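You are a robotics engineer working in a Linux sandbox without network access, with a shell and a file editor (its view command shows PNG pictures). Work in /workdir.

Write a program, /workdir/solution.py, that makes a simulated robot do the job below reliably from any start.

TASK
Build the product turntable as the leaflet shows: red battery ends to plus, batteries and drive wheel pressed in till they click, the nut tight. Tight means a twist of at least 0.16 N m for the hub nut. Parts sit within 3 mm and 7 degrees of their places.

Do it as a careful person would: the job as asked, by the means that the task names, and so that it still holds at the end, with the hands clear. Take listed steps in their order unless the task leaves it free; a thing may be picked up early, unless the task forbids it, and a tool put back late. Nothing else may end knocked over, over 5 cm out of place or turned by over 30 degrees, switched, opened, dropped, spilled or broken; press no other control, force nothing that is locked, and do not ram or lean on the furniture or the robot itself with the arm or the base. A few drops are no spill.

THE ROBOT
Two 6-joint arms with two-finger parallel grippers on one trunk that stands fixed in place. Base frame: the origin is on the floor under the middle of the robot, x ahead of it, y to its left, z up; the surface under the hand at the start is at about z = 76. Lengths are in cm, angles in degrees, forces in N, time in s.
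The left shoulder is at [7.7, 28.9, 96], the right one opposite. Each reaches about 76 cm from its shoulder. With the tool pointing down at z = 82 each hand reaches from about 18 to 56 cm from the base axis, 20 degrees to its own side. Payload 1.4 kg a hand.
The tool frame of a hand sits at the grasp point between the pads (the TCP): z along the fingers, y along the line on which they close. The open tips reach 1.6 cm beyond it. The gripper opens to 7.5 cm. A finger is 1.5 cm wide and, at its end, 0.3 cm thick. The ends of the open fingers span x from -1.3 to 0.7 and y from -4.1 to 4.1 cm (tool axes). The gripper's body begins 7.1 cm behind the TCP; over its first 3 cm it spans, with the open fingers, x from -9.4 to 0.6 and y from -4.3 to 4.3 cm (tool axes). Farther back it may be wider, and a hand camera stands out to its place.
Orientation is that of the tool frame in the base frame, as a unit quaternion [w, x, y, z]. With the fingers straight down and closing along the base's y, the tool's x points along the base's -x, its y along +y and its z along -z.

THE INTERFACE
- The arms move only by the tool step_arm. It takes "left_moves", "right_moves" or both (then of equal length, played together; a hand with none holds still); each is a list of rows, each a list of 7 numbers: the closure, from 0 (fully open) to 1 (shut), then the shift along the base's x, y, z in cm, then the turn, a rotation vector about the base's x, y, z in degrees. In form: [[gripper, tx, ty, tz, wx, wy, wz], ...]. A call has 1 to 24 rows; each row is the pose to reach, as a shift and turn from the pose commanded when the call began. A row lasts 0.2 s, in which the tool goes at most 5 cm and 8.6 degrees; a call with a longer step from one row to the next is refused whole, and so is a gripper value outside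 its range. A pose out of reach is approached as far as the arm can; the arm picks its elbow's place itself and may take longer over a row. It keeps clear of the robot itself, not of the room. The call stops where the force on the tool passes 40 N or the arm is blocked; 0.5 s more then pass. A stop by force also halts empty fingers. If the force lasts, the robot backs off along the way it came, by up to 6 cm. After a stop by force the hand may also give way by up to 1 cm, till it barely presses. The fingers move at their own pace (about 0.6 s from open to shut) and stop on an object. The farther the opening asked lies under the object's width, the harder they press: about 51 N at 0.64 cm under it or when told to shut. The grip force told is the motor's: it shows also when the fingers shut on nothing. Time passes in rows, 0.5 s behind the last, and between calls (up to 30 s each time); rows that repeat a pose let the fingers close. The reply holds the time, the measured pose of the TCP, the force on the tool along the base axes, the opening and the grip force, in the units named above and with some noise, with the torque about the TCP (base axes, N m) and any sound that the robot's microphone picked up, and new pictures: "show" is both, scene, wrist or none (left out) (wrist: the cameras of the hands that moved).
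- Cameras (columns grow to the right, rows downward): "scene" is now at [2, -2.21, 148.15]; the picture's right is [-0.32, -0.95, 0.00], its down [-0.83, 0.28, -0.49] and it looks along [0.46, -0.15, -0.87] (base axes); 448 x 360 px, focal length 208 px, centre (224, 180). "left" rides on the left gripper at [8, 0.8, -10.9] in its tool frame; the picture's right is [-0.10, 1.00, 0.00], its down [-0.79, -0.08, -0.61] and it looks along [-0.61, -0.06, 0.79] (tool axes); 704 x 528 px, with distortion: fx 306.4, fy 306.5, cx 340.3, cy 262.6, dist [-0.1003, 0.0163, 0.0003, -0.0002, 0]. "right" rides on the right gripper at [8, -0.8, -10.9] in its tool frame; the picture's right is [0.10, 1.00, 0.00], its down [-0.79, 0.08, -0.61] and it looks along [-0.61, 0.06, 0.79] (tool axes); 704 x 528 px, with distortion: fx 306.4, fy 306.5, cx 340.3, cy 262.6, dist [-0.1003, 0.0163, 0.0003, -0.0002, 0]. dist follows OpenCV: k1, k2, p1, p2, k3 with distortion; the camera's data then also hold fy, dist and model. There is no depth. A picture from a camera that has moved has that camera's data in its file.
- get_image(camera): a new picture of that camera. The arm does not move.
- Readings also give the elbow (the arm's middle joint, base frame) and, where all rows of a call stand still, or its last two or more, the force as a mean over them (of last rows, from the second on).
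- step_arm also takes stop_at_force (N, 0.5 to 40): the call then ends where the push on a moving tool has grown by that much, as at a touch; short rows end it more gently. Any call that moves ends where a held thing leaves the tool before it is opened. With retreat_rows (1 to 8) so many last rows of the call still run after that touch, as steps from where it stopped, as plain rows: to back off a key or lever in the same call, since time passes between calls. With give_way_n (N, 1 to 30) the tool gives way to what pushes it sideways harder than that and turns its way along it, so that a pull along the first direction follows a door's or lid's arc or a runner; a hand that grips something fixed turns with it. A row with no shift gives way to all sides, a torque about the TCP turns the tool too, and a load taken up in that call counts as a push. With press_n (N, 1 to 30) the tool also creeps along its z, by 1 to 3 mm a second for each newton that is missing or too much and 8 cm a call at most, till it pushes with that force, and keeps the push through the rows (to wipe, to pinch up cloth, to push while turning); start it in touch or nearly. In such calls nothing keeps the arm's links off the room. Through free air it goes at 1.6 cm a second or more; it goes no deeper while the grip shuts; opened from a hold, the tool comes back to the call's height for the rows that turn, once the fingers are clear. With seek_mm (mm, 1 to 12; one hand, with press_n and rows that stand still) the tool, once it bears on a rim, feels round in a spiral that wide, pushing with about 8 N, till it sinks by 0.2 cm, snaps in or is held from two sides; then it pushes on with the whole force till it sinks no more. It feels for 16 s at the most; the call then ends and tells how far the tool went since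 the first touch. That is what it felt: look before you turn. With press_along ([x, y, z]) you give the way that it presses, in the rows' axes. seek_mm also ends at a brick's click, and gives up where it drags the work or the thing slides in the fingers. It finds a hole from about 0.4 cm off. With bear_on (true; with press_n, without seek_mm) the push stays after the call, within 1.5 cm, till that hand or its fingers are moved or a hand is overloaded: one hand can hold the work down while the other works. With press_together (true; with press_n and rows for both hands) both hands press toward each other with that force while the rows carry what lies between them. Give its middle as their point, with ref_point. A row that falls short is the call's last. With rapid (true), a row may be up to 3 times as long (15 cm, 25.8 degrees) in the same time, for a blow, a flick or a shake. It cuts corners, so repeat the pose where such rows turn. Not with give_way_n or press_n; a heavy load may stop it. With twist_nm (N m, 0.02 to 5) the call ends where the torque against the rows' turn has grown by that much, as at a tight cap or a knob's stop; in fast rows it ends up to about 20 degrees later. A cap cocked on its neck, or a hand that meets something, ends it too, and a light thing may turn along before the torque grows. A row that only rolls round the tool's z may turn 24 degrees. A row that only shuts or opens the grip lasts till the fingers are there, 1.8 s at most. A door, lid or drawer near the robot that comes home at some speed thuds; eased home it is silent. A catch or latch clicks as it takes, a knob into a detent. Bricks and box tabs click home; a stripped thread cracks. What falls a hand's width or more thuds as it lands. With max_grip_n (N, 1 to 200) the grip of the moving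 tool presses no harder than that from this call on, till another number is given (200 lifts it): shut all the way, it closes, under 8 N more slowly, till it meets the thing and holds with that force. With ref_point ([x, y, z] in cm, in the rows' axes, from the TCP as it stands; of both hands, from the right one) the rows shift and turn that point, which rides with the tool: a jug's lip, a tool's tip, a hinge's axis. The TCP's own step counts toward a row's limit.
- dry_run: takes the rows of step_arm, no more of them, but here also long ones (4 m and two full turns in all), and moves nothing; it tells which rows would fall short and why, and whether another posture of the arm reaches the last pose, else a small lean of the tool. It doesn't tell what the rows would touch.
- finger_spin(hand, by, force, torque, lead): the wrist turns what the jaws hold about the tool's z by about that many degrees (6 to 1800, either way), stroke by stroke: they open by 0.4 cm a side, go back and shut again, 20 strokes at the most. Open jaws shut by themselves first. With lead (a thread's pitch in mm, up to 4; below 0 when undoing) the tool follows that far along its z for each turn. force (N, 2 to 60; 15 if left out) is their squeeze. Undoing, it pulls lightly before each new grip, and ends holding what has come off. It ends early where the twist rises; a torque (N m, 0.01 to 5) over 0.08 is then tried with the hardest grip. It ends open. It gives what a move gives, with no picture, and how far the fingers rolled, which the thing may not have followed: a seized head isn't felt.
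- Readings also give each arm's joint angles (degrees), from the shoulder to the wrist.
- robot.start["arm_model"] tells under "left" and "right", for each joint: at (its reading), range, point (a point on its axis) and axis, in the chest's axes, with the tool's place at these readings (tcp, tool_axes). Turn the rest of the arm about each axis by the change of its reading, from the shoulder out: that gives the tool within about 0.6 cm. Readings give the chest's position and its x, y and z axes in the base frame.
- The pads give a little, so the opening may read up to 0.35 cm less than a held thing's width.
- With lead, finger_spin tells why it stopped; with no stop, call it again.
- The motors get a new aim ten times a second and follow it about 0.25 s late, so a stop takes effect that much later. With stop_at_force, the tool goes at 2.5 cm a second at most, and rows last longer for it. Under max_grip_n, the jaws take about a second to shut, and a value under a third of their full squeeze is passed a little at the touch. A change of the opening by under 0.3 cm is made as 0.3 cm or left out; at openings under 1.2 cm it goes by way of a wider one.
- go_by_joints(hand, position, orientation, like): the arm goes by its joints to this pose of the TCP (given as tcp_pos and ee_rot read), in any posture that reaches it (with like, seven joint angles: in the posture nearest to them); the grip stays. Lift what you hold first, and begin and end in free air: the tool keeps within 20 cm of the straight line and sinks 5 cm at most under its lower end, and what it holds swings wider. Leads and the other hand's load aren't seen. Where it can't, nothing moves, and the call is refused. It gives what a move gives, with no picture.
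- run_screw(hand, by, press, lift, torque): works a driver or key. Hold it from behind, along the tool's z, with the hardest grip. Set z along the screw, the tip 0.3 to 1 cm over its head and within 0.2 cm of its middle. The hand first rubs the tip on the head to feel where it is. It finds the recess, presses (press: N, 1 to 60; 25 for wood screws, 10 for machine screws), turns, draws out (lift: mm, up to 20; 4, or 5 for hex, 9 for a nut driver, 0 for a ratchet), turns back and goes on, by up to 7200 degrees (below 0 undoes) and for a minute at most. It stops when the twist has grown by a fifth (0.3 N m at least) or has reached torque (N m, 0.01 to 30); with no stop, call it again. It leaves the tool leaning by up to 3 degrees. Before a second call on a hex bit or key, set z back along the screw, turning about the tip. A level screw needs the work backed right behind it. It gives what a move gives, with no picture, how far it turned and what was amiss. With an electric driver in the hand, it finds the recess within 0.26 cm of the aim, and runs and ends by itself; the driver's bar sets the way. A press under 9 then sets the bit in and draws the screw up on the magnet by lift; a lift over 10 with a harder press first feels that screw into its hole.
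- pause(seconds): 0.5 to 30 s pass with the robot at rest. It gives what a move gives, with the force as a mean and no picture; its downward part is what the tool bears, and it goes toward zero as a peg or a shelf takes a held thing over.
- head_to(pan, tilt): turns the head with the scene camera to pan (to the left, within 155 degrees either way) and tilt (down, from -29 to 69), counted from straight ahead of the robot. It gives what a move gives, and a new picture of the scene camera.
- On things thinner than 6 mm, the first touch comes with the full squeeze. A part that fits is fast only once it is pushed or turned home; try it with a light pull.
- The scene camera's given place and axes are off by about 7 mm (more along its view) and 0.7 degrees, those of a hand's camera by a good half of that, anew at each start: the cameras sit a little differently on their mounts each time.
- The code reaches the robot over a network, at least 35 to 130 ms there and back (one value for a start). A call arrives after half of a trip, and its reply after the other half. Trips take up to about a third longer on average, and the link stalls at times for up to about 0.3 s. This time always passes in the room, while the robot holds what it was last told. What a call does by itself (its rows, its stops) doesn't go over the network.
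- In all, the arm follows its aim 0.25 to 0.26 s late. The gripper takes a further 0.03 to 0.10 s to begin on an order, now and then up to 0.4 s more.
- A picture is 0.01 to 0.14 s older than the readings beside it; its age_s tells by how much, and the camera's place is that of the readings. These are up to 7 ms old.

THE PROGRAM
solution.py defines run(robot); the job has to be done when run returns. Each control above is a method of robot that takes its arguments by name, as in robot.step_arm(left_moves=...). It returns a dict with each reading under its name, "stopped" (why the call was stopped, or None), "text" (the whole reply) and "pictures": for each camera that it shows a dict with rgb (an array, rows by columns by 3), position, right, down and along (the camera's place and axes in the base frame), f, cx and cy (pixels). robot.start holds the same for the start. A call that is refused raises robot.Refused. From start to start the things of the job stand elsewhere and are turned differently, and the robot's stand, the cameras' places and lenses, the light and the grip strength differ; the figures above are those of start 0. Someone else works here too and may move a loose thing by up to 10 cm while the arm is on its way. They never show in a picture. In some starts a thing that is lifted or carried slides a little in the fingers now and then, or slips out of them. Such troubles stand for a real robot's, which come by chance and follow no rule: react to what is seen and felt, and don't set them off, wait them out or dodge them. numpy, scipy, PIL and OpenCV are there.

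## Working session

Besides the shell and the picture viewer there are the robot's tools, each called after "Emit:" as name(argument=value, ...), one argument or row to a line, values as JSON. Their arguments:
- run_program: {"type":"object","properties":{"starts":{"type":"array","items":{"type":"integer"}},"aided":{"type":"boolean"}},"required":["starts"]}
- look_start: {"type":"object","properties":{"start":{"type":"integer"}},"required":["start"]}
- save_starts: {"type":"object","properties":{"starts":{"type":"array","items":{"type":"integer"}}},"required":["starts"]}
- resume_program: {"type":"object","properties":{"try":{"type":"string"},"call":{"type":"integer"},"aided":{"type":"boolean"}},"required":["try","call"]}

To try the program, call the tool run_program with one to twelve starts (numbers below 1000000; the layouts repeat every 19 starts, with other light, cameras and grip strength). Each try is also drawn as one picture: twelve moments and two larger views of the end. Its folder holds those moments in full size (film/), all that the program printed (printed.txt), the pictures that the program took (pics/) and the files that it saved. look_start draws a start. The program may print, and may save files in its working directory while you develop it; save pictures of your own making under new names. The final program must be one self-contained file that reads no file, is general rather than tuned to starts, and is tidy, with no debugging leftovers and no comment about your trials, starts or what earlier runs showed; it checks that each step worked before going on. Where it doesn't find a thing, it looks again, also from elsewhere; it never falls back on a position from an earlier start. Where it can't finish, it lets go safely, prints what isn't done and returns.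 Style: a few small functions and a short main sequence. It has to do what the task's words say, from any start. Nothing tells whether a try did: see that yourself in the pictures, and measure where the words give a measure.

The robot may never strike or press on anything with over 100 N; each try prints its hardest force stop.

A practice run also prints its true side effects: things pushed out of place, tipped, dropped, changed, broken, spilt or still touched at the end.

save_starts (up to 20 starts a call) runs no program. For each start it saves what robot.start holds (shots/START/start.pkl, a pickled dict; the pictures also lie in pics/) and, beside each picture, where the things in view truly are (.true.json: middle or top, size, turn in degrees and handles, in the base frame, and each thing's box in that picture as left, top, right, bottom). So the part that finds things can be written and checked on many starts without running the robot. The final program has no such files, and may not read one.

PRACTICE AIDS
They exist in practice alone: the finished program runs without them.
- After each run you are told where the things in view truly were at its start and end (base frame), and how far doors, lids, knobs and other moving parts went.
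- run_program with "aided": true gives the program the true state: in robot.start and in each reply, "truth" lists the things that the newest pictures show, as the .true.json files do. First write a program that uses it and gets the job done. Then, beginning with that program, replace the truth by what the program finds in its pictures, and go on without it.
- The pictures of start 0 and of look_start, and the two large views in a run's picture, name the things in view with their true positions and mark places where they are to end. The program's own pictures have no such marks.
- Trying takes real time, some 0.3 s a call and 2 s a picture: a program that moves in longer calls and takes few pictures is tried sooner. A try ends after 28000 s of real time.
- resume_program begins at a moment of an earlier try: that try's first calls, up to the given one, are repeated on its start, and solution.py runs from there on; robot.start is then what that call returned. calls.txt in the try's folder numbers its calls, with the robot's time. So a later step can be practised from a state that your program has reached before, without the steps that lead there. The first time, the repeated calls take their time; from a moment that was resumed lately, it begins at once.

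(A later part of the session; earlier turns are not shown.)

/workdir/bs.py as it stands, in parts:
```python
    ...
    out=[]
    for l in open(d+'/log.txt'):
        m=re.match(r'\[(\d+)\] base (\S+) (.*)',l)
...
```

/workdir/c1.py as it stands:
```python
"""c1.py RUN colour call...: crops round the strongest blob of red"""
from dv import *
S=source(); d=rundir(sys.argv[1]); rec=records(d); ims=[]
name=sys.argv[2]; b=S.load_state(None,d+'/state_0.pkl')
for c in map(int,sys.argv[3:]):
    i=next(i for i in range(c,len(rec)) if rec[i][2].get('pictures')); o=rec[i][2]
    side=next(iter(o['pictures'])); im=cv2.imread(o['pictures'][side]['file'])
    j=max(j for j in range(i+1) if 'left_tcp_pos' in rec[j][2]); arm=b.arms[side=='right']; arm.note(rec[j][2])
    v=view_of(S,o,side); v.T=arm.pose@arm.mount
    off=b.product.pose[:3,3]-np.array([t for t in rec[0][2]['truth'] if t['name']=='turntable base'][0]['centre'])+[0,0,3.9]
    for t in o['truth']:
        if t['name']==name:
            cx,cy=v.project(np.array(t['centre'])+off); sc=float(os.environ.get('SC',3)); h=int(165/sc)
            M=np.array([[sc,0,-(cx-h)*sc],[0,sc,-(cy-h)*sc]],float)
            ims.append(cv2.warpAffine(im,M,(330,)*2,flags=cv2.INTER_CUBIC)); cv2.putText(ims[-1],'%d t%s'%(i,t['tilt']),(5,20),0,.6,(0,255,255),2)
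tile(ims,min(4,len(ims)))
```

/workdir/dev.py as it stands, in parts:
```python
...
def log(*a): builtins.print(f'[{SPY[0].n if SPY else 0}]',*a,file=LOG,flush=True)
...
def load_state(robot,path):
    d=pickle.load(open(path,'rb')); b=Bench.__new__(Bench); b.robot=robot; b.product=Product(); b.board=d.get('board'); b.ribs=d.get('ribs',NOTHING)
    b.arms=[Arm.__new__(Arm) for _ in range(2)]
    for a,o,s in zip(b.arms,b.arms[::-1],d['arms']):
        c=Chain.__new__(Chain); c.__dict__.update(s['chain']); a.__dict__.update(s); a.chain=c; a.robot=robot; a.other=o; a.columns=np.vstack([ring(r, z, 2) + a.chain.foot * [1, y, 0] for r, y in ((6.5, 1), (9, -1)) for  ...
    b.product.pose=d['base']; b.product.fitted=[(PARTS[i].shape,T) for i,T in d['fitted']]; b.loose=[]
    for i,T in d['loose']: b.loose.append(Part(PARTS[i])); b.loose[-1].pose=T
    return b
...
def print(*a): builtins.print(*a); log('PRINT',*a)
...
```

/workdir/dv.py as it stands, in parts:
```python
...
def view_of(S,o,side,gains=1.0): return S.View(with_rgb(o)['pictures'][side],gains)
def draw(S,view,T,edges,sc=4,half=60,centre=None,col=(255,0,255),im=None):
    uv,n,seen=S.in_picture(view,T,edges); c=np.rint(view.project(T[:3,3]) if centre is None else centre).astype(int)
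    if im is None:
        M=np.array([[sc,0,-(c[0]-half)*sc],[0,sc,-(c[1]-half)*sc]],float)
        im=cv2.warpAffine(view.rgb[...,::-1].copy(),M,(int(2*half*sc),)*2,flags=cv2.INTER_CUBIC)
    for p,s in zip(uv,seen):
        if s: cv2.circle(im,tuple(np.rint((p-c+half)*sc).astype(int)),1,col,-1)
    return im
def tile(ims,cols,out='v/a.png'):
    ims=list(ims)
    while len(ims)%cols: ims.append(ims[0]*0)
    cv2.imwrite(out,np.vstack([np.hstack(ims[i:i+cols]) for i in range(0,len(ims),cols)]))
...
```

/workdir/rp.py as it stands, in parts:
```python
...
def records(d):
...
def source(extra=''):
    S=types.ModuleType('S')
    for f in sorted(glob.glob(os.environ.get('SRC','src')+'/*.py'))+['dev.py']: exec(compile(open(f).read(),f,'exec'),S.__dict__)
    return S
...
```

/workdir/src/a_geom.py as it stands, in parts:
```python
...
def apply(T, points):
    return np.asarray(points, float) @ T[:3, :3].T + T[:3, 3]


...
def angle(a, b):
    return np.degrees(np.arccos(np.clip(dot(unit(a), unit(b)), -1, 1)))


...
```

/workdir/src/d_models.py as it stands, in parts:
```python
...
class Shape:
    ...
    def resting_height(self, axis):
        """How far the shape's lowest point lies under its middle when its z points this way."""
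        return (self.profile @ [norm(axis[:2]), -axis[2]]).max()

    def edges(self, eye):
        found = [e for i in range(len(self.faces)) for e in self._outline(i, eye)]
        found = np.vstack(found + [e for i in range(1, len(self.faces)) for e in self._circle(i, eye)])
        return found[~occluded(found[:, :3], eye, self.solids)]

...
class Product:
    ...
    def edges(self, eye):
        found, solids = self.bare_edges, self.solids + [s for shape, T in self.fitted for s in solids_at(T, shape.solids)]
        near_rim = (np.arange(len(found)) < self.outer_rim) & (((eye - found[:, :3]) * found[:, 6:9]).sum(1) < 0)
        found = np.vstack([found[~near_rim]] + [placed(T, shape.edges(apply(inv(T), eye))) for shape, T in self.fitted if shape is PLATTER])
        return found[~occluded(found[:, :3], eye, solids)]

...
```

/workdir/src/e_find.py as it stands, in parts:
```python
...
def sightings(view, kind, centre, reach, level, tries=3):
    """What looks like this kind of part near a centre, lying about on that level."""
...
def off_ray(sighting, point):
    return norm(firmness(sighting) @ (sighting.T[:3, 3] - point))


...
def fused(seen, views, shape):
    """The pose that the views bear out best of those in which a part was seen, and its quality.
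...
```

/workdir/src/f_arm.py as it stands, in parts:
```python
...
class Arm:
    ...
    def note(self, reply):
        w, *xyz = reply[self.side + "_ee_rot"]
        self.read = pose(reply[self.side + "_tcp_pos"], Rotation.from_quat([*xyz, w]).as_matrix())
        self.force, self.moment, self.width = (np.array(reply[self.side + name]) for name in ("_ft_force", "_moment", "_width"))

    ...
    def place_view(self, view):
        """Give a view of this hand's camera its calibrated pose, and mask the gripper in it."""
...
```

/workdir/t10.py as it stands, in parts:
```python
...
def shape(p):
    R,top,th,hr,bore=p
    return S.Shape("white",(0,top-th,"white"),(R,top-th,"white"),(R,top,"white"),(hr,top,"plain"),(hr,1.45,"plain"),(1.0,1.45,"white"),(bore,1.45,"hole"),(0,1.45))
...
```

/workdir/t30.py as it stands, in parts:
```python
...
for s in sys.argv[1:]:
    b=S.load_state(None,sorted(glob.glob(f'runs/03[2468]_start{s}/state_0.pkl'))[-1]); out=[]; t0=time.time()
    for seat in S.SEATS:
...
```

View /workdir/v/a.png

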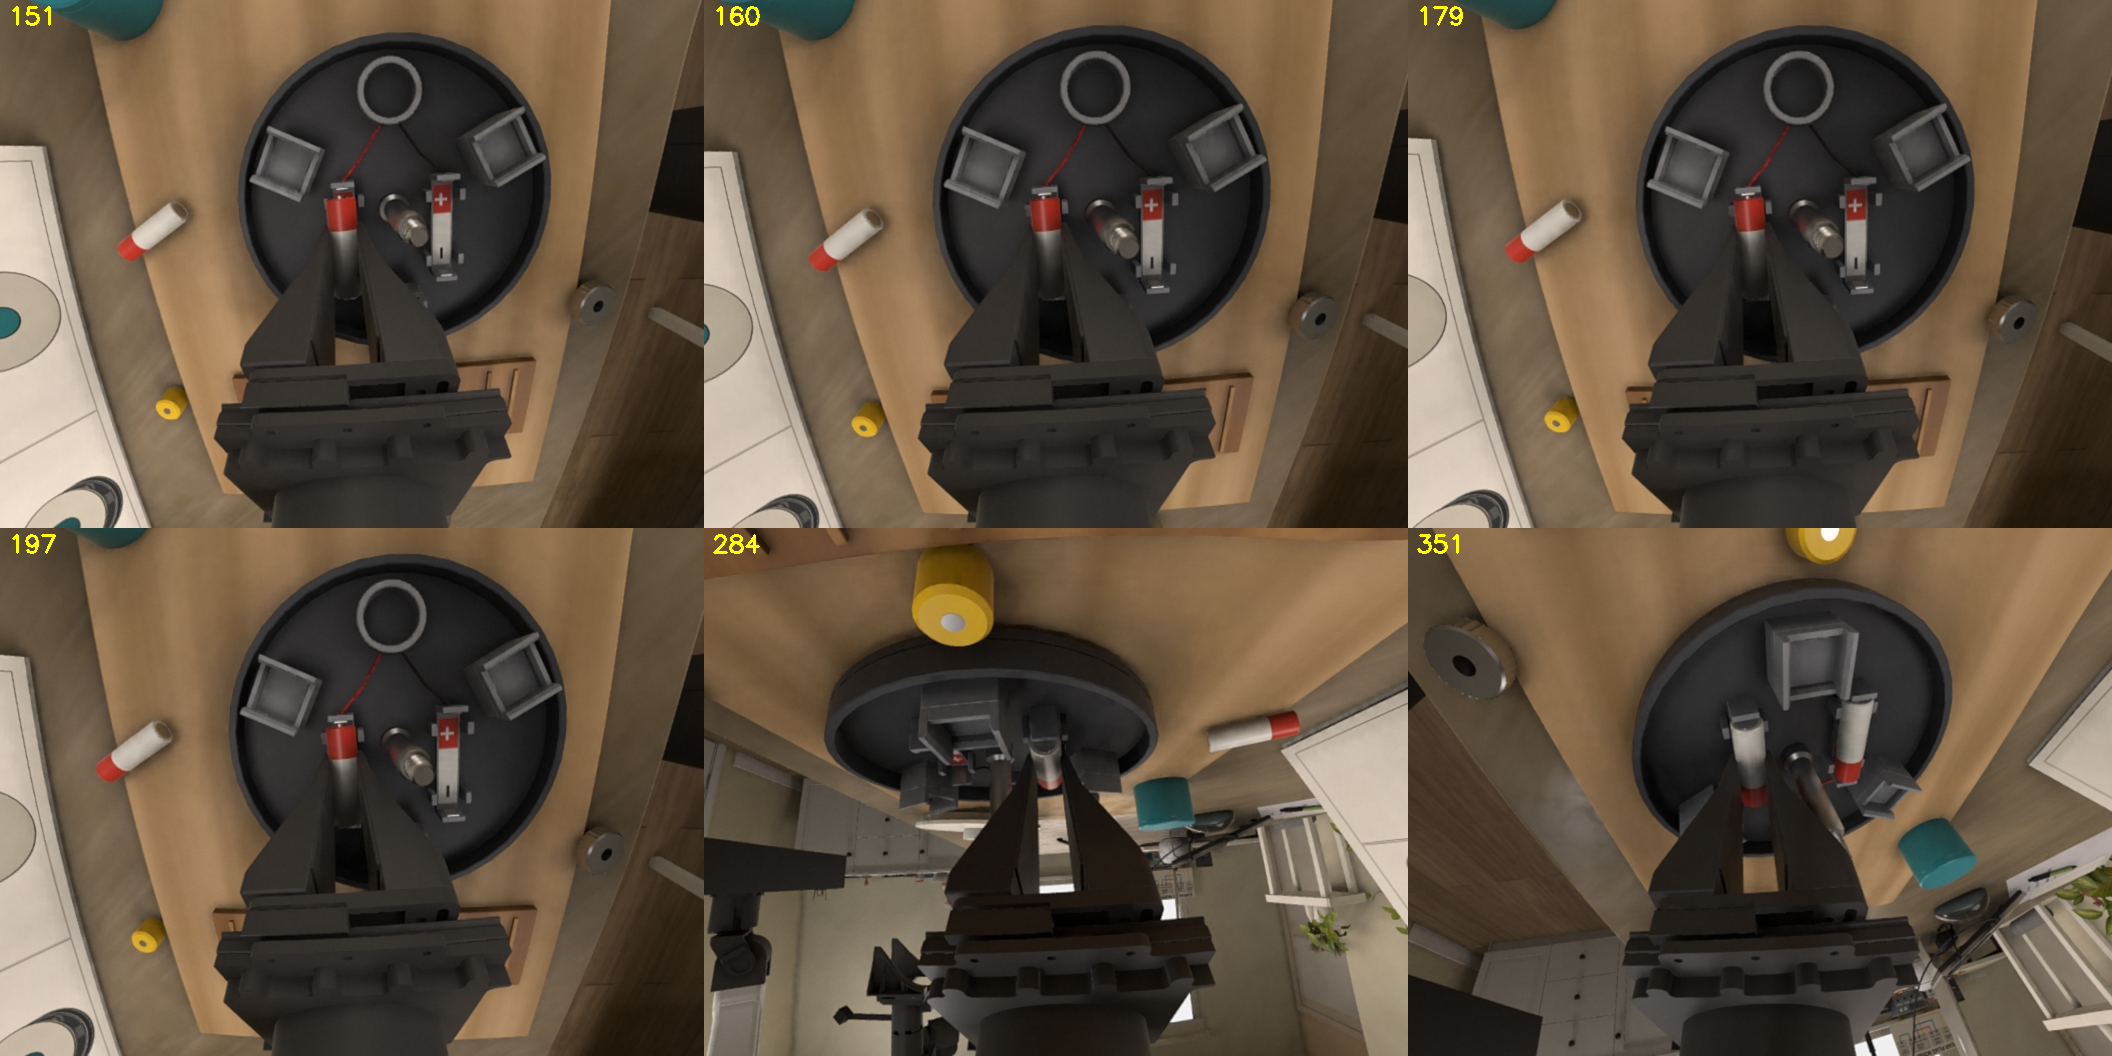

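```bash
cd /workdir && SC=3 python3 c1.py 037_start105 'hub nut' 721 723 725 727 739 744 753 862 864 900 906 911; cat src/e_find.py
```

```text
# ---------------------------------------------------------------- finding things

Sighting = namedtuple("Sighting", "T quality view")
BOARDS = [(np.array([56, 29]), [1, 0.3, -1]), (np.array([22, 7]), [1, -1.15, 0])]  # sizes and tints


def from_above(view, centre, reach, z, step):
    """The picture laid out on the level z around a centre: points, log colours, and which of them show."""
    steps = np.arange(-reach, reach, step)
    points = np.stack([*np.meshgrid(centre[0] + steps, centre[1] + steps), np.full((len(steps),) * 2, z)], -1)
    local = apply(inv(view.T), points)
    uv = view.pixels(local)
    steep = np.minimum(local[..., 2], view.T[2, 3] - z) > 0.5 * norm(local, axis=2)
    return points, np.log(view.sample(uv) + 15), view.shows(uv) & steep


def spots(view, colour, radius, z, centre, reach, count):
    """The places on the level z where a patch of this colour and radius stands out most."""
    step = np.clip(radius / 4, 0.2, 0.6)
    points, colours, shown = from_above(view, centre, reach, z, step)
    size, shown = radius / step, shown.astype(np.float32)
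    tint = (colours @ colour).astype(np.float32) * shown
    near, far = (cv2.GaussianBlur(tint, (0, 0), s * size) / (cv2.GaussianBlur(shown, (0, 0), s * size) + 1e-4) for s in (0.6, 1.3))
    strength = (near - far) * shown
    peaks = (strength == cv2.dilate(strength, np.ones((int(2 * size) + 3,) * 2))) & (strength > 0.04)
    order = np.argsort(-strength[peaks])[:count]
    return points[peaks][order], strength[peaks][order]


def ranked(view, model, guesses, reach):
    """The guesses, each slid over the picture by up to reach cm to where it suits best; the most promising first."""
    scored = []
    for T in guesses:
        pixels = reach * view.f[0] / norm(T[:3, 3] - view.T[:3, 3])
        shift, score = best_shift(view, T, model(apply(inv(T), view.T[:3, 3])), 2 * round(pixels / 2 + 0.5))
        scored.append((score, slid(view, T, shift)))
    return [T for score, T in sorted(scored, key=lambda entry: -entry[0]) if score > 0.2]


def best_of(fits):
    return max(fits, key=lambda fit: fit[1], default=(None, 0.0))


def fit_part(views, shape, T, slack, **options):
    T, quality = fit_pose(views, shape.edges, T, slack, **options)
    return T, quality * max(shape.likeness(view, T) for view in views)


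def merit(shape, sighting):
    """Of two postures that fit about as well, the one that explains more edges is the better."""
    return sighting.quality * len(shape.edges(apply(inv(sighting.T), sighting.view.T[:3, 3]))) ** 0.3


def sightings(view, kind, centre, reach, level, tries=3):
    """What looks like this kind of part near a centre, lying about on that level."""
    shape, mark, found = kind.shape, kind.mark, []
    places, strengths = spots(view, mark.colour, mark.radius, level + mark.height, centre, reach, mark.candidates)
    for place in [*places[strengths > mark.least], np.r_[centre[:2], level + mark.height]]:
        ray = unit(place - view.T[:3, 3])
        marks = [place + ray * (level + shape.resting_height(axis) + mark.offset * axis[2] - place[2]) / ray[2] for axis in kind.postures]
        guesses = ranked(view, shape.edges, [along(p - mark.offset * axis, axis) for p, axis in zip(marks, kind.postures)], mark.slide)
        fits = [Sighting(*fit_part([view], shape, T, [0.3, 0.3, 0.3, 6, 6, 6], reaches=(4, 3, 2)), view)
                for T in guesses[:tries] if shape.likeness(view, T, 8) > 0.3]
        found += sorted(fits, key=lambda fit: merit(shape, fit))[-1:]
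    return [sighting for sighting in found if sighting.quality > 0.25]


def firmness(sighting):
    """A sighting fixes a place well across its ray and poorly along it."""
    ray = unit((sighting.T - sighting.view.T)[:3, 3])
    return np.eye(3) - 0.7 * np.outer(ray, ray)


def off_ray(sighting, point):
    return norm(firmness(sighting) @ (sighting.T[:3, 3] - point))


def agreed(sighting, others, shape):
    """How well the other sightings bear this one out, and its pose moved to where their rays meet."""
    point = sighting.T[:3, 3]
    for _ in range(2):
        near = sorted((s for s in others if s is sighting or off_ray(s, point) < 0.9 + shape.radius / 4), key=lambda s: -s.quality)
        weights = [firmness(s) @ firmness(s) * s.quality ** 2 for s in near]
        point = np.linalg.solve(sum(weights), sum(W @ s.T[:3, 3] for W, s in zip(weights, near)))
    return sum(s.quality for s in near[:3]) + sighting.quality, pose(point, sighting.T[:3, :3])


def refit(view, shape, T, slide, slack, tilts=()):
    """The pose of a shape that lies within about slide cm of T in the picture, and the quality of that fit."""
    guesses = [T] + ranked(view, shape.edges, [T] + [T @ turned(tilt) for tilt in tilts], slide)[:3]
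    return best_of(fit_part([view], shape, guess, slack, prior=guess, reaches=(4, 3, 2, 2)) for guess in guesses)


def fused(seen, views, shape):
    """The pose that the views bear out best of those in which a part was seen, and its quality.
    Each view is turned by what it takes for its ray to meet the others."""
    slack, views = [0.3, 0.3, 0.3, 8, 8, 8], [copy(view) for view in views]
    readings = [[Sighting(*refit(view, shape, lead.T, 1.2, slack), view) for view in views] for lead in seen]
    seen = sorted(max(readings, key=lambda reading: sum(merit(shape, s) for s in reading)), key=lambda s: -s.quality)
    seen = [s for s in seen if s.quality >= 0.6 * seen[0].quality]
    point = agreed(seen[0], seen, shape)[1][:3, 3]
    for sighting in seen:
        eye = sighting.view.T[:3, 3]
        sighting.view.T = pose(eye, swing(sighting.T[:3, 3] - eye, point - eye) @ sighting.view.T[:3, :3])
    return best_of(fit_part([s.view for s in seen], shape, pose(point, T[:3, :3]), slack, reaches=(4, 3, 2, 2)) for T, _, _ in seen)


def base_spots(view, product, centre, reach):
    """The two places at which a disc of the product's size and colour stands out best from what lies all around it."""
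    colour, height = (WHITE, 4.9) if product.covered() else (DARK, 1.5)
    places, _, shown = from_above(view, centre, reach, LEVEL + height, 1)
    places, found = places[shown], []
    inside, outside = (view.project(places[:, None] + np.vstack([ring(r, 0, 2) for r in radii])) for radii in ((3, 5.5, 7.4), (10.2,)))
    inside, outside = (np.where(view.shows(uv), np.log(view.sample(uv) + 15) @ colour, np.nan) for uv in (inside, outside))
    whole = (np.isnan(inside).mean(1) < 0.5) & (np.isnan(outside).mean(1) < 0.55)
    places, inside, outside = places[whole], inside[whole], outside[whole]
    score = np.nanmean(inside, 1) - np.nanmean(outside, 1) + np.nanpercentile(inside, 35, 1) - np.nanpercentile(outside, 70, 1)
    while len(found) < 2 and score.max(initial=0) > 0.3:
        found.append(places[score.argmax()] - Z * height)
        score[norm(places - found[-1], axis=1) < 11] = 0
    return found


def find_base(view, product, guesses, reach):
    """The base's pose in a hand camera's picture, and the quality of that fit."""
    guesses = [moved(T, (T - view.T)[:3, 3] * farther) for T in guesses for farther in (0, 0.05, -0.05)]
    fit = None, 0.0
    for T in ranked(view, product.edges, guesses, reach)[:4]:
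        if fit[1] < 0.7:
            T, quality = fit_pose([view], product.edges, T, [2, 2, 2, 6, 6, 6], (6, 6, 4, 3, 2, 2))
            shown = in_picture(view, T, product.edges(apply(inv(T), view.T[:3, 3])))[2].mean()
            fit = best_of([fit, (T, quality * min(1, shown / 0.45))])
    return fit


def search_base(view, product, centre, reach):
    places = base_spots(view, product, centre, reach)
    return find_base(view, product, [pose(place, rot(Z * turn)) for place in places for turn in range(0, 360, 8)], 1.8)


def find_rectangle(points, tint, size):
    """The pose of the rectangle of this size along whose edges a picture from above has most tint inside against outside."""
    tint, scored = tint.filled(np.ma.median(tint)).astype(np.float32), []
    tint = tint.clip(*np.percentile(tint, (25, 99)))
    for R in (rot(Z * turn) for turn in np.arange(0, 180, 1.5)):
        depth = (size / 2 - abs((points - points.mean((0, 1))) @ R)[..., :2]).min(-1)
        inside, outside = (abs(depth - middle) < 0.7 for middle in (0.7, -0.7))
        score = cv2.filter2D(tint, -1, inside / inside.sum() - outside / outside.sum(), borderType=cv2.BORDER_REPLICATE)
        scored.append((pose(points.reshape(-1, 3)[score.argmax()], R), score.max()))
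    return best_of(scored)[0]


def find_boards(views, centre):
    """Points of the work board with their distance from its edge, and points of the ribbed parts board that lies on it."""
    layers = [from_above(view, centre, 38, LEVEL, 0.4) for view in views]
    colours = np.ma.median(np.ma.array([c for _, c, _ in layers], mask=[np.dstack([~shown] * 3) for _, _, shown in layers]), 0)
    points, spread = layers[0][0], layers[0][0][::3, ::3].reshape(-1, 3)
    depths = [(size / 2 - abs(apply(inv(find_rectangle(points, (colours * tint).sum(2), size)), spread))[:, :2]).min(1) for size, tint in BOARDS]
    return (spread[depths[0] > 0], depths[0][depths[0] > 0]), spread[depths[1] > 0] + Z * 0.6
```

View /workdir/v/a.png

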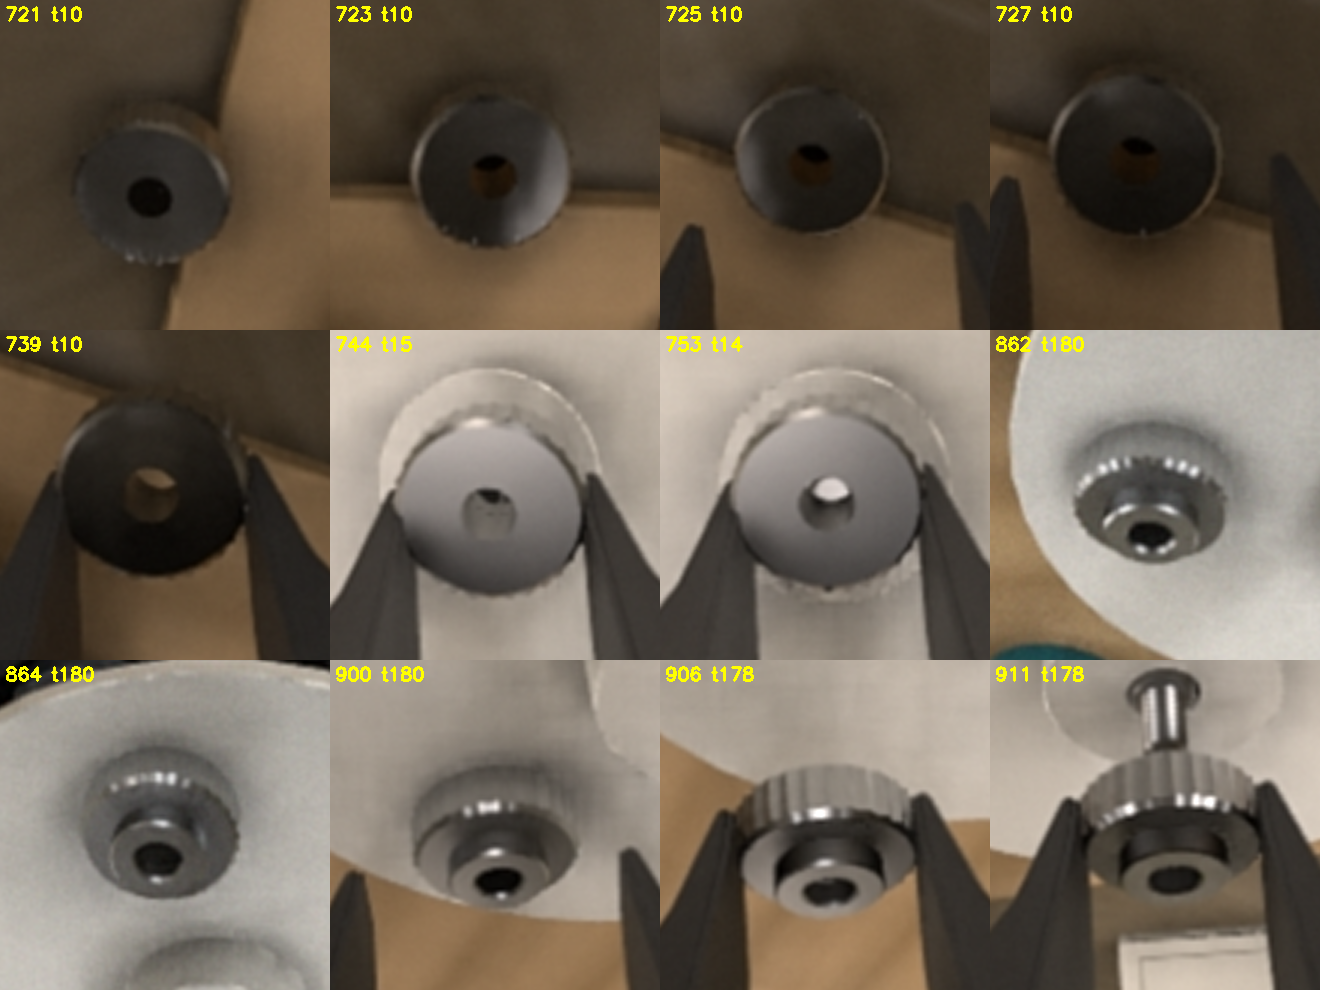

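```bash
cd /workdir && cat src/a_geom.py src/b_view.py src/g_calibrate.py; cat dv.py
```

```text
from collections import namedtuple
from contextlib import suppress
from copy import copy

import cv2
import numpy as np
from numpy.linalg import inv, norm
from scipy.optimize import least_squares
from scipy.spatial import cKDTree
from scipy.spatial.transform import Rotation

X, Y, Z = np.eye(3)
LEVEL = 76.8  # about the height on which the parts lie
RANDOM = np.random.default_rng(0)


# ---------------------------------------------------------------- geometry

def unit(v):
    v = np.asarray(v, float)
    return v / (norm(v, axis=-1, keepdims=True) + 1e-12)


def dot(a, b):
    return (a * b).sum(-1)


def rot(degrees):
    return cv2.Rodrigues(np.radians(np.asarray(degrees, float)))[0]


def rotvec(R):
    return np.degrees(Rotation.from_matrix(R[:3, :3]).as_rotvec())


def pose(p=(0, 0, 0), R=np.eye(3)):
    T = np.eye(4)
    T[:3, :3], T[:3, 3] = R, p
    return T


def apply(T, points):
    return np.asarray(points, float) @ T[:3, :3].T + T[:3, 3]


def moved(T, shift):
    T = T.copy()
    T[..., :3, 3] += shift
    return T


def turned(degrees):
    return pose(R=rot(degrees))


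def nudged(T, step):
    """T shifted by step[:3] and turned by step[3:] in its own axes."""
    return T @ pose(step[:3], rot(step[3:]))


def gap(A, B):
    """The step that nudges A onto B."""
    D = inv(A) @ B
    return np.r_[D[:3, 3], rotvec(D)]


def angle(a, b):
    return np.degrees(np.arccos(np.clip(dot(unit(a), unit(b)), -1, 1)))


def swing(a, b):
    """The smallest rotation that takes direction a to direction b."""
    axis = np.cross(a, b)
    if norm(axis) < 1e-9:
        axis = np.cross(a, [0.6, 0.64, 0.48])
    return rot(unit(axis) * angle(a, b))


def along(p, axis):
    """A pose at p whose z is the given axis."""
    return pose(p, swing(Z, unit(axis)))


def beyond(points, radius):
    """The level ways by which points lie outside a circle round the origin."""
    points = points * [1, 1, 0]
    return unit(points) * np.maximum(norm(points, axis=-1, keepdims=True) - radius, 0)


def heading(degrees):
    return rot(Z * degrees)[:, 0]


def ring(radius, z, step):
    turn = np.linspace(0, 2 * np.pi, max(10, min(160, int(2 * np.pi * radius / step))), endpoint=False)
    return np.c_[radius * np.cos(turn), radius * np.sin(turn), z + 0 * turn]


# ---------------------------------------------------------------- pictures and edge fitting

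# A colour is the RGB direction in which a face stands out from what lies around it.
LIGHT, DARK, ANY = np.full(3, 0.33), np.full(3, -0.33), np.zeros(3)
WHITE, RED, YELLOW, GOLD, TEAL = np.array([[-0.1, 0.3, 0.6], [0.7, -0.6, -0.1], [0.3, 0.4, -0.7], [0.5, 0.15, -0.7], [-0.7, 0.2, 0.5]])


class View:
    """One picture with its lens and the camera's pose T."""

    def __init__(self, picture, gains=1.0):
        self.rgb = picture["rgb"]
        self.smooth = cv2.GaussianBlur((self.rgb * gains).astype(np.float32), (0, 0), 0.6)
        axes = np.array([picture["right"], picture["down"], picture["along"]]).T
        self.T = pose(picture["position"], Rotation.from_matrix(axes).as_matrix())
        self.f = np.array([picture["f"], picture.get("fy", picture["f"])])
        self.centre = np.array([picture["cx"], picture["cy"]])
        self.k = picture.get("dist", (0.0, 0.0))
        self.hidden = np.zeros(self.rgb.shape[:2], np.uint8)

    def _bulge(self, xy):
        r2 = np.minimum((xy ** 2).sum(-1, keepdims=True), 4.0)
        return 1 + self.k[0] * r2 + self.k[1] * r2 ** 2

    def pixels(self, in_camera):
        xy = in_camera[..., :2] / np.maximum(in_camera[..., 2:], 0.2)
        return xy * self._bulge(xy) * self.f + self.centre

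    def project(self, points):
        return self.pixels(apply(inv(self.T), points))

    def rays(self, uv):
        xy = bent = (np.asarray(uv, float) - self.centre) / self.f
        for _ in range(8):
            xy = bent / self._bulge(xy)
        return unit(np.concatenate([xy, np.ones_like(xy[..., :1])], -1)) @ self.T[:3, :3].T

    def at_height(self, uv, z):
        ray, eye = self.rays(uv), self.T[:3, 3]
        return eye + ray * (z - eye[2]) / np.minimum(ray[..., 2:], -1e-3)

    def shows(self, uv, border=4):
        height, width = self.hidden.shape
        u, v = np.clip(np.rint(np.moveaxis(uv, -1, 0)), -1, 9999).astype(int)
        inside = (u >= border) & (u < width - border) & (v >= border) & (v < height - border)
        return inside & (self.hidden[v.clip(0, height - 1), u.clip(0, width - 1)] == 0)

    def sample(self, uv, image=None):
        image = self.smooth if image is None else image
        flat = np.asarray(uv, np.float32).reshape(-1, 2)
        grid = np.resize(flat, (len(flat) // 512 + 1, 512, 2))
        values = cv2.remap(image, grid, None, cv2.INTER_LINEAR, borderMode=cv2.BORDER_REPLICATE)
        return values.reshape(-1, *image.shape[2:])[:len(flat)].reshape(*np.shape(uv)[:-1], *image.shape[2:])

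    def hide(self, points, margin=3):
        hull = cv2.convexHull(np.rint(self.project(points).clip(-3000, 3000)).astype(np.int32))
        cv2.fillConvexPoly(self.hidden, hull, 1)
        cv2.polylines(self.hidden, [hull], True, 1, 2 * margin + 1)


def edge(points, tangent, inward, contrast):
    """Edge samples as rows of: point, tangent, way into the face, the face's colour against its outside."""
    return np.hstack(np.broadcast_arrays(np.atleast_2d(points), tangent, inward, contrast)).astype(float)


def line_edge(a, b, inward, contrast, step=0.2):
    a, b = np.asarray(a, float), np.asarray(b, float)
    count = max(1, round(norm(b - a) / step) - 1)
    return edge(np.linspace(a, b, count + 2)[1:-1], unit(b - a), inward, contrast)


def circle_edge(centre, radius, contrast, step=0.25):
    turn = np.linspace(0, 2 * np.pi, max(12, int(2 * np.pi * radius / step)), endpoint=False)
    out = np.c_[np.cos(turn), np.sin(turn), 0 * turn]
    return edge(centre + radius * out, np.cross(Z, out), -out, contrast)


def rectangle_edge(x0, x1, y0, y1, z, contrast):
    return np.vstack([line_edge([x0, y0, z], [x1, y0, z], Y, contrast), line_edge([x0, y1, z], [x1, y1, z], -Y, contrast),
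                      line_edge([x0, y0, z], [x0, y1, z], X, contrast), line_edge([x1, y0, z], [x1, y1, z], -X, contrast)])


def placed(T, edges):
    R = T[:3, :3].T
    return np.hstack([apply(T, edges[:, :3]), edges[:, 3:6] @ R, edges[:, 6:9] @ R, edges[:, 9:]])


def box(x0, x1, y0, y1, z0, z1, T=np.eye(4)):
    """A solid as (pose of its middle, half sizes, whether it is round about its z)."""
    low, high = np.array([x0, y0, z0]), np.array([x1, y1, z1])
    return T @ pose((low + high) / 2), abs(high - low) / 2, False


def drum(radius, z0, z1, T=np.eye(4)):
    return T @ pose(Z * (z0 + z1) / 2), np.array([radius, radius, (z1 - z0) / 2]), True


def solids_at(T, solids):
    return [(T @ S, half, is_round) for S, half, is_round in solids]


def occluded(points, eye, solids):
    """Which points the solids hide from the eye."""
    result = np.zeros(len(points), bool)
    for T, half, is_round in solids:
        start = (points - T[:3, 3]) @ T[:3, :3]
        way = unit((eye - points) @ T[:3, :3]) + 1e-9
        ends = np.sort([(-half - start) / way, (half - start) / way], axis=0)
        near, far = ends[0].max(1), ends[1].min(1)
        if is_round:
            a, b = (way[:, :2] ** 2).sum(1), (way * start)[:, :2].sum(1)
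            root = np.sqrt(np.maximum(b * b - a * ((start[:, :2] ** 2).sum(1) - half[0] ** 2), 0))
            near, far = np.maximum(near, (-b - root) / a), np.minimum(far, (-b + root) / a)
        result |= far > np.maximum(near, 0) + 0.1
    return result


def in_picture(view, T, edges):
    """Pixels of the edge samples, their inward normals, and which of them can be seen."""
    edges = placed(inv(view.T) @ T, edges)
    uv = view.pixels(edges[:, :3])
    tangent = unit(view.pixels(edges[:, :3] + 0.01 * edges[:, 3:6]) - uv)
    normal = tangent[:, ::-1] * [1, -1]
    normal *= np.sign(((view.pixels(edges[:, :3] + 0.01 * edges[:, 6:9]) - uv) * normal).sum(1))[:, None]
    return uv, normal, view.shows(uv) & (edges[:, 2] > 2)


def edge_response(view, uv, normal, contrast, offsets):
    """How strongly each sample's edge shows at each offset along its normal."""
    spots = uv[:, None] + np.r_[offsets[0] - 1, offsets[0] - 0.5, offsets, offsets[-1] + 0.5, offsets[-1] + 1][:, None] * normal[:, None]
    side = (normal[:, ::-1] * [1, -1])[:, None]
    profile = sum(view.sample(spots + k * side) for k in (-1.2, 0, 1.2)) / 3
    rise = profile[:, 4:] - profile[:, :-4]
    return np.where(contrast.any(1)[:, None], (rise * contrast[:, None]).sum(2), norm(rise, axis=2) / 1.73)


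def match_edges(view, T, edges, reach):
    """For the samples that show: their points, the pixels found, the normals and a weight."""
    uv, normal, seen = in_picture(view, T, edges)
    uv, normal, edges = uv[seen], normal[seen], edges[seen]
    offsets = np.arange(-reach, reach + 0.25, 0.5)
    response = edge_response(view, uv, normal, edges[:, 9:], offsets)
    before, here, after = response[:, :-2], response[:, 1:-1], response[:, 2:]
    peaks = np.where((here >= before) & (here > after) & (here > 3), here, 0)
    pick = np.arange(len(uv)), (np.sqrt(peaks) * np.exp(-0.5 * (offsets[1:-1] / reach) ** 2)).argmax(1)
    curve = np.minimum(before[pick] - 2 * here[pick] + after[pick], -1e-6)
    shift = offsets[1:-1][pick[1]] + np.clip(0.25 * (before[pick] - after[pick]) / curve, -0.5, 0.5)
    return edges[:, :3], uv + shift[:, None] * normal, normal, peaks[pick] / (peaks[pick] + 10)


def fit_pose(views, model, T, slack, reaches=(6, 4, 3, 2, 2), prior=None):
    """Fit a model's edges to the pictures. slack: how far each part of the pose may leave the prior.
    Returns the pose and the share of the visible edge samples that lie on a clear edge of the picture."""
    prior, slack = T if prior is None else prior, np.asarray(slack, float)
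    for reach in reaches:
        found = [(v, *match_edges(v, T, model(apply(inv(T), v.T[:3, 3])), reach)) for v in views]
        weight = np.concatenate([f[4] for f in found])
        if len(weight) < 8:
            return T, 0.0

        def misfit(T):
            return np.concatenate([((v.project(apply(T, p)) - uv) * n).sum(1) for v, p, uv, n, _ in found])

        for _ in range(3):
            error = misfit(T)
            J = np.array([misfit(nudged(T, s)) - error for s in np.eye(6) * 0.01]).T / 0.01
            w = weight / (1 + (error / (0.25 * reach)) ** 2)
            step = np.linalg.solve(J.T * w @ J + np.diag(slack ** -2), gap(T, prior) / slack ** 2 - J.T @ (w * error))
            T = nudged(T, step)
    return T, float(np.mean(np.exp(-(misfit(T) / 1.1) ** 4) * np.minimum(weight / 0.55, 1) ** 2))


def best_shift(view, T, edges, reach):
    """The shift of the whole outline in the picture that lays it best on the picture's edges, and its score."""
    uv, normal, seen = in_picture(view, T, edges)
    keep = np.flatnonzero(seen)[::max(1, seen.sum() // 250)]
    if len(keep) < 8:
        return np.zeros(2), 0.0
    steps = np.arange(-reach, reach + 1, 2.0)
    shifts = np.stack(np.meshgrid(steps, steps), -1).reshape(-1, 1, 2)
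    rise = view.sample(uv[keep] + shifts + 1.5 * normal[keep]) - view.sample(uv[keep] + shifts - 1.5 * normal[keep])
    contrast = edges[keep, 9:]
    response = np.where(contrast.any(1), (rise * contrast).sum(2), norm(rise, axis=2) / 1.73)
    score = (np.tanh(response / 25) * view.shows(uv[keep] + shifts)).mean(1)
    return shifts[score.argmax(), 0], score.max()


def slid(view, T, shift):
    """T turned about the camera so that it appears shifted by so many pixels."""
    eye, uv = view.T[:3, 3], view.project(T[:3, 3])
    return pose(eye, swing(view.rays(uv), view.rays(uv + shift))) @ pose(-eye) @ T


# ---------------------------------------------------------------- calibration

ERROR_SPREAD = np.array([1, 1, 1, 3, 1.5, 3, 0.15, 0.15, 0.15])
SIGHTING_SPREAD = np.array([0.08, 0.08, 0.08, 0.25, 0.25, 0.25])


def calibrate_camera(arm, views):
    """Find where the camera truly sits from the open fingers in its pictures."""
    outline = finger_edges(OPEN)
    for view in views:
        view.T, view.hidden[:] = arm.mount, 0
    distances = [pose(unit(arm.mount[:3, 3]) * nearer) for nearer in np.linspace(-1.8, 1.8, 9)]
    guesses = [pose(T[:3, 3]) for view in views[:3] for T in ranked(view, lambda eye: outline, distances, 1.3)[:2]]
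    T, quality = best_of(fit_pose(views, lambda eye: outline, T, [0.5] * 3 + [0.02] * 3, (8, 6, 4, 3, 2)) for T in guesses)
    if quality < 0.55:
        raise Trouble(f"the {arm.side} camera doesn't make out its fingers")
    arm.mount = inv(T) @ arm.mount


def calibrate_joints(arms):
    """Find the joints' offsets with which all that the arms have seen shows one level base. Returns that base's pose."""
    arms = [arm for arm in arms if arm.seen]
    q, T = arms[0].seen[0]
    first = arms[0].true(q) @ T
    first = pose([*first[:2, 3], LEVEL], rot(Z * np.degrees(np.arctan2(first[1, 0], first[0, 0]))))

    def base(x):
        return nudged(first, [*x[:3], 0, 0, x[3]])

    def misfit(x):
        errors = x[4:].reshape(-1, 9)
        misses = [gap(base(x), arm.true(q, e) @ T) for arm, e in zip(arms, errors) for q, T in arm.seen]
        return np.r_[(misses / SIGHTING_SPREAD).ravel(), (errors / ERROR_SPREAD).ravel(), x[2] / 0.15]

    x = least_squares(misfit, np.r_[np.zeros(4), *(arm.errors for arm in arms)], loss="soft_l1", f_scale=2, max_nfev=30).x
    for arm, errors in zip(arms, x[4:].reshape(-1, 9)):
        arm.errors = errors
    return base(x)


def calibrate(arm, views, product, centre):
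    """Calibrate an arm, its camera's place and its colours from views of the base."""
    calibrate_camera(arm, views)
    arm.seen, colours = [], {}
    for view in views + views:
        arm.place_view(view)
        if view not in colours:
            T, quality = (search_base(view, product, centre, 18) if product.pose is None
                          else find_base(view, product, [product.pose], 2 if arm.seen else 5))
            if quality > 0.6:
                arm.seen.append((view.q, inv(arm.true(view.q)) @ T))
                uv = view.project(apply(T, np.vstack([ring(r, 1.5, 0.3) for r in np.arange(1, 7.6, 0.5)])))
                colours[view] = view.sample(uv[view.shows(uv)]).mean(0)
                product.pose = calibrate_joints([arm.other, arm])
    misses = [norm(gap(product.pose, arm.true(q) @ T)[:3]) for q, T in arm.seen]
    log('calibrated', arm.side, arm.errors, np.array(misses))
    if len(misses) < 2 or np.median(misses) > 0.5:
        raise Trouble(f"the {arm.side} camera doesn't see the base well enough")
    gains = 60 / np.median(list(colours.values()), axis=0)
    arm.gains = arm.gains * gains
    for view in views:
        view.smooth *= gains.astype(np.float32)
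"""dev vision helpers"""
from rp import *
def view_of(S,o,side,gains=1.0): return S.View(with_rgb(o)['pictures'][side],gains)
def draw(S,view,T,edges,sc=4,half=60,centre=None,col=(255,0,255),im=None):
    uv,n,seen=S.in_picture(view,T,edges); c=np.rint(view.project(T[:3,3]) if centre is None else centre).astype(int)
    if im is None:
        M=np.array([[sc,0,-(c[0]-half)*sc],[0,sc,-(c[1]-half)*sc]],float)
        im=cv2.warpAffine(view.rgb[...,::-1].copy(),M,(int(2*half*sc),)*2,flags=cv2.INTER_CUBIC)
    for p,s in zip(uv,seen):
        if s: cv2.circle(im,tuple(np.rint((p-c+half)*sc).astype(int)),1,col,-1)
    return im
def tile(ims,cols,out='v/a.png'):
    ims=list(ims)
    while len(ims)%cols: ims.append(ims[0]*0)
    cv2.imwrite(out,np.vstack([np.hstack(ims[i:i+cols]) for i in range(0,len(ims),cols)]))
def run_views(S,d,state):
    """calibrated hand views of a recorded run"""
    rec=records(d); b=S.load_state(None,state); views=[]; truth=None
    for i,(k,a,o) in enumerate(rec):
        if 'left_tcp_pos' in o:
            for arm in b.arms: arm.note(o)
        if k=='get_image' and a['camera']!='scene':
            arm=b.arms[a['camera']=='right']; v=view_of(S,o,arm.side,arm.gains)
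            v.q,v.width,v.arm,v.gains=arm.q,arm.width,arm,arm.gains; arm.place_view(v); v.i=i; v.tool=arm.pose; v.truth=o.get('truth',[]); views.append(v)
    return b,views
def truth_of(v,name): return [np.array(t['centre']) for t in v.truth if t['name']==name]
```

```bash
cd /workdir && cat > in1.py <<'E'
"""in1.py kind runglob... : redo the inspections of a kind with the current source and compare the axis with the truth"""
from dv import *
import re
S=source(); Z=S.Z; S.log=lambda *a:None
name=sys.argv[1]; kind=next(k for k in S.PARTS if k.name==name); ims=[]
def views_at(d,calls):
    rec=records(d); b=S.load_state(None,d+'/state_0.pkl'); out={}
    for i,(k,a,o) in enumerate(rec):
        if 'left_tcp_pos' in o:
            last=o
        if i in calls and k=='get_image':
            for arm in b.arms: arm.note(last)
            arm=b.arms[a['camera']=='right']; v=view_of(S,o,arm.side,arm.gains)
            v.q,v.width,v.arm=arm.q,arm.width,arm; arm.place_view(v); v.i=i; v.truth=o.get('truth',[]); out[i]=v
    return out
lo,hi=map(int,os.environ.get('CALLS','0,99999').split(','))
for d in sorted(sum((glob.glob(f'runs/{g}') for g in sys.argv[2:]),[])):
    if not os.path.exists(d+'/state_0.pkl'): continue
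    groups=[]; cur=[]
    for l in open(d+'/log.txt'):
        m=re.match(r'\[(\d+)\] (inspect|fused) (.*)',l)
        if not m: continue
        if m[2]=='inspect': cur.append((int(m[1]),m[3].startswith(name)))
        else:
            p=re.match(r'\[([^\]]*)\] \[([^\]]*)\] ([\d.]+)',m[3])
            if cur and cur[0][1] and p and lo<=cur[0][0]<=hi: groups.append(([c for c,_ in cur],np.array(p[1].split(),float),np.array(p[2].split(),float),p[3]))
            cur=[]
    V=views_at(d,{c for g in groups[:int(os.environ.get('N',9))] for c in g[0]})
    for calls,target,axis,q0 in groups[:int(os.environ.get('N',9))]:
        views=[V[c] for c in calls]; seen=[]; level=target[2]-kind.shape.resting_height(axis)
        tt=[t for v in views for t in v.truth if t['name']==name and S.norm(np.array(t['centre'])[:2]-target[:2])<4]
        for v in views:
            found=[s for s in S.sightings(v,kind,target,5+kind.shape.radius,level,8) if S.off_ray(s,target)<2.5]
            seen+=sorted(found,key=lambda s:S.off_ray(s,target)/5-s.quality)[:1]
        T,q=S.fused(seen,views,kind.shape) if seen else (None,0)
        tilt=None if T is None else round(float(S.angle(T[:3,2],Z)))
        tt=tt[0]['tilt'] if tt else None
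        print(d[5:],calls,'true',tt,'was %.0f'%S.angle(axis,Z),q0,'now',tilt,'%.2f'%q,'z %.2f>%.2f'%(target[2],0 if T is None else T[2,3]),[(round(float(S.angle(s.T[:3,2],Z))),round(s.quality,2)) for s in seen],'***' if tt is not None and (tilt is None or abs(tilt-tt)>8) else '',flush=True)
        if os.environ.get('DRAW'):
            for s in seen: ims.append(draw(S,s.view,s.T,kind.shape.edges(S.apply(S.inv(s.T),s.view.T[:3,3])),sc=float(os.environ['DRAW']),half=165/float(os.environ['DRAW'])))
if ims: tile(ims[:16],min(4,len(ims)))
E
time CALLS=840,900 DRAW=4 python3 in1.py 'hub nut' 037_start105
```

```text
037_start105 [845, 847] true 180 was 179 0.62 now 2 0.77 z 82.73>82.69 [(0, 0.89), (4, 0.6)] ***
037_start105 [853, 855] true 180 was 178 0.69 now 177 0.68 z 82.51>82.70 [(176, 0.68), (175, 0.75)] 
037_start105 [862, 864] true 180 was 2 0.75 now 2 0.75 z 82.33>82.32 [(1, 0.72), (1, 0.84)] ***
037_start105 [885, 887] true 180 was 178 0.61 now 1 0.75 z 82.86>82.87 [(3, 0.82), (0, 0.76)] ***
037_start105 [893, 895] true 180 was 2 0.76 now 2 0.75 z 82.29>82.28 [(1, 0.64), (0, 0.81)] ***
real	0m15.382s
user	0m15.435s
sys	0m0.125s
```

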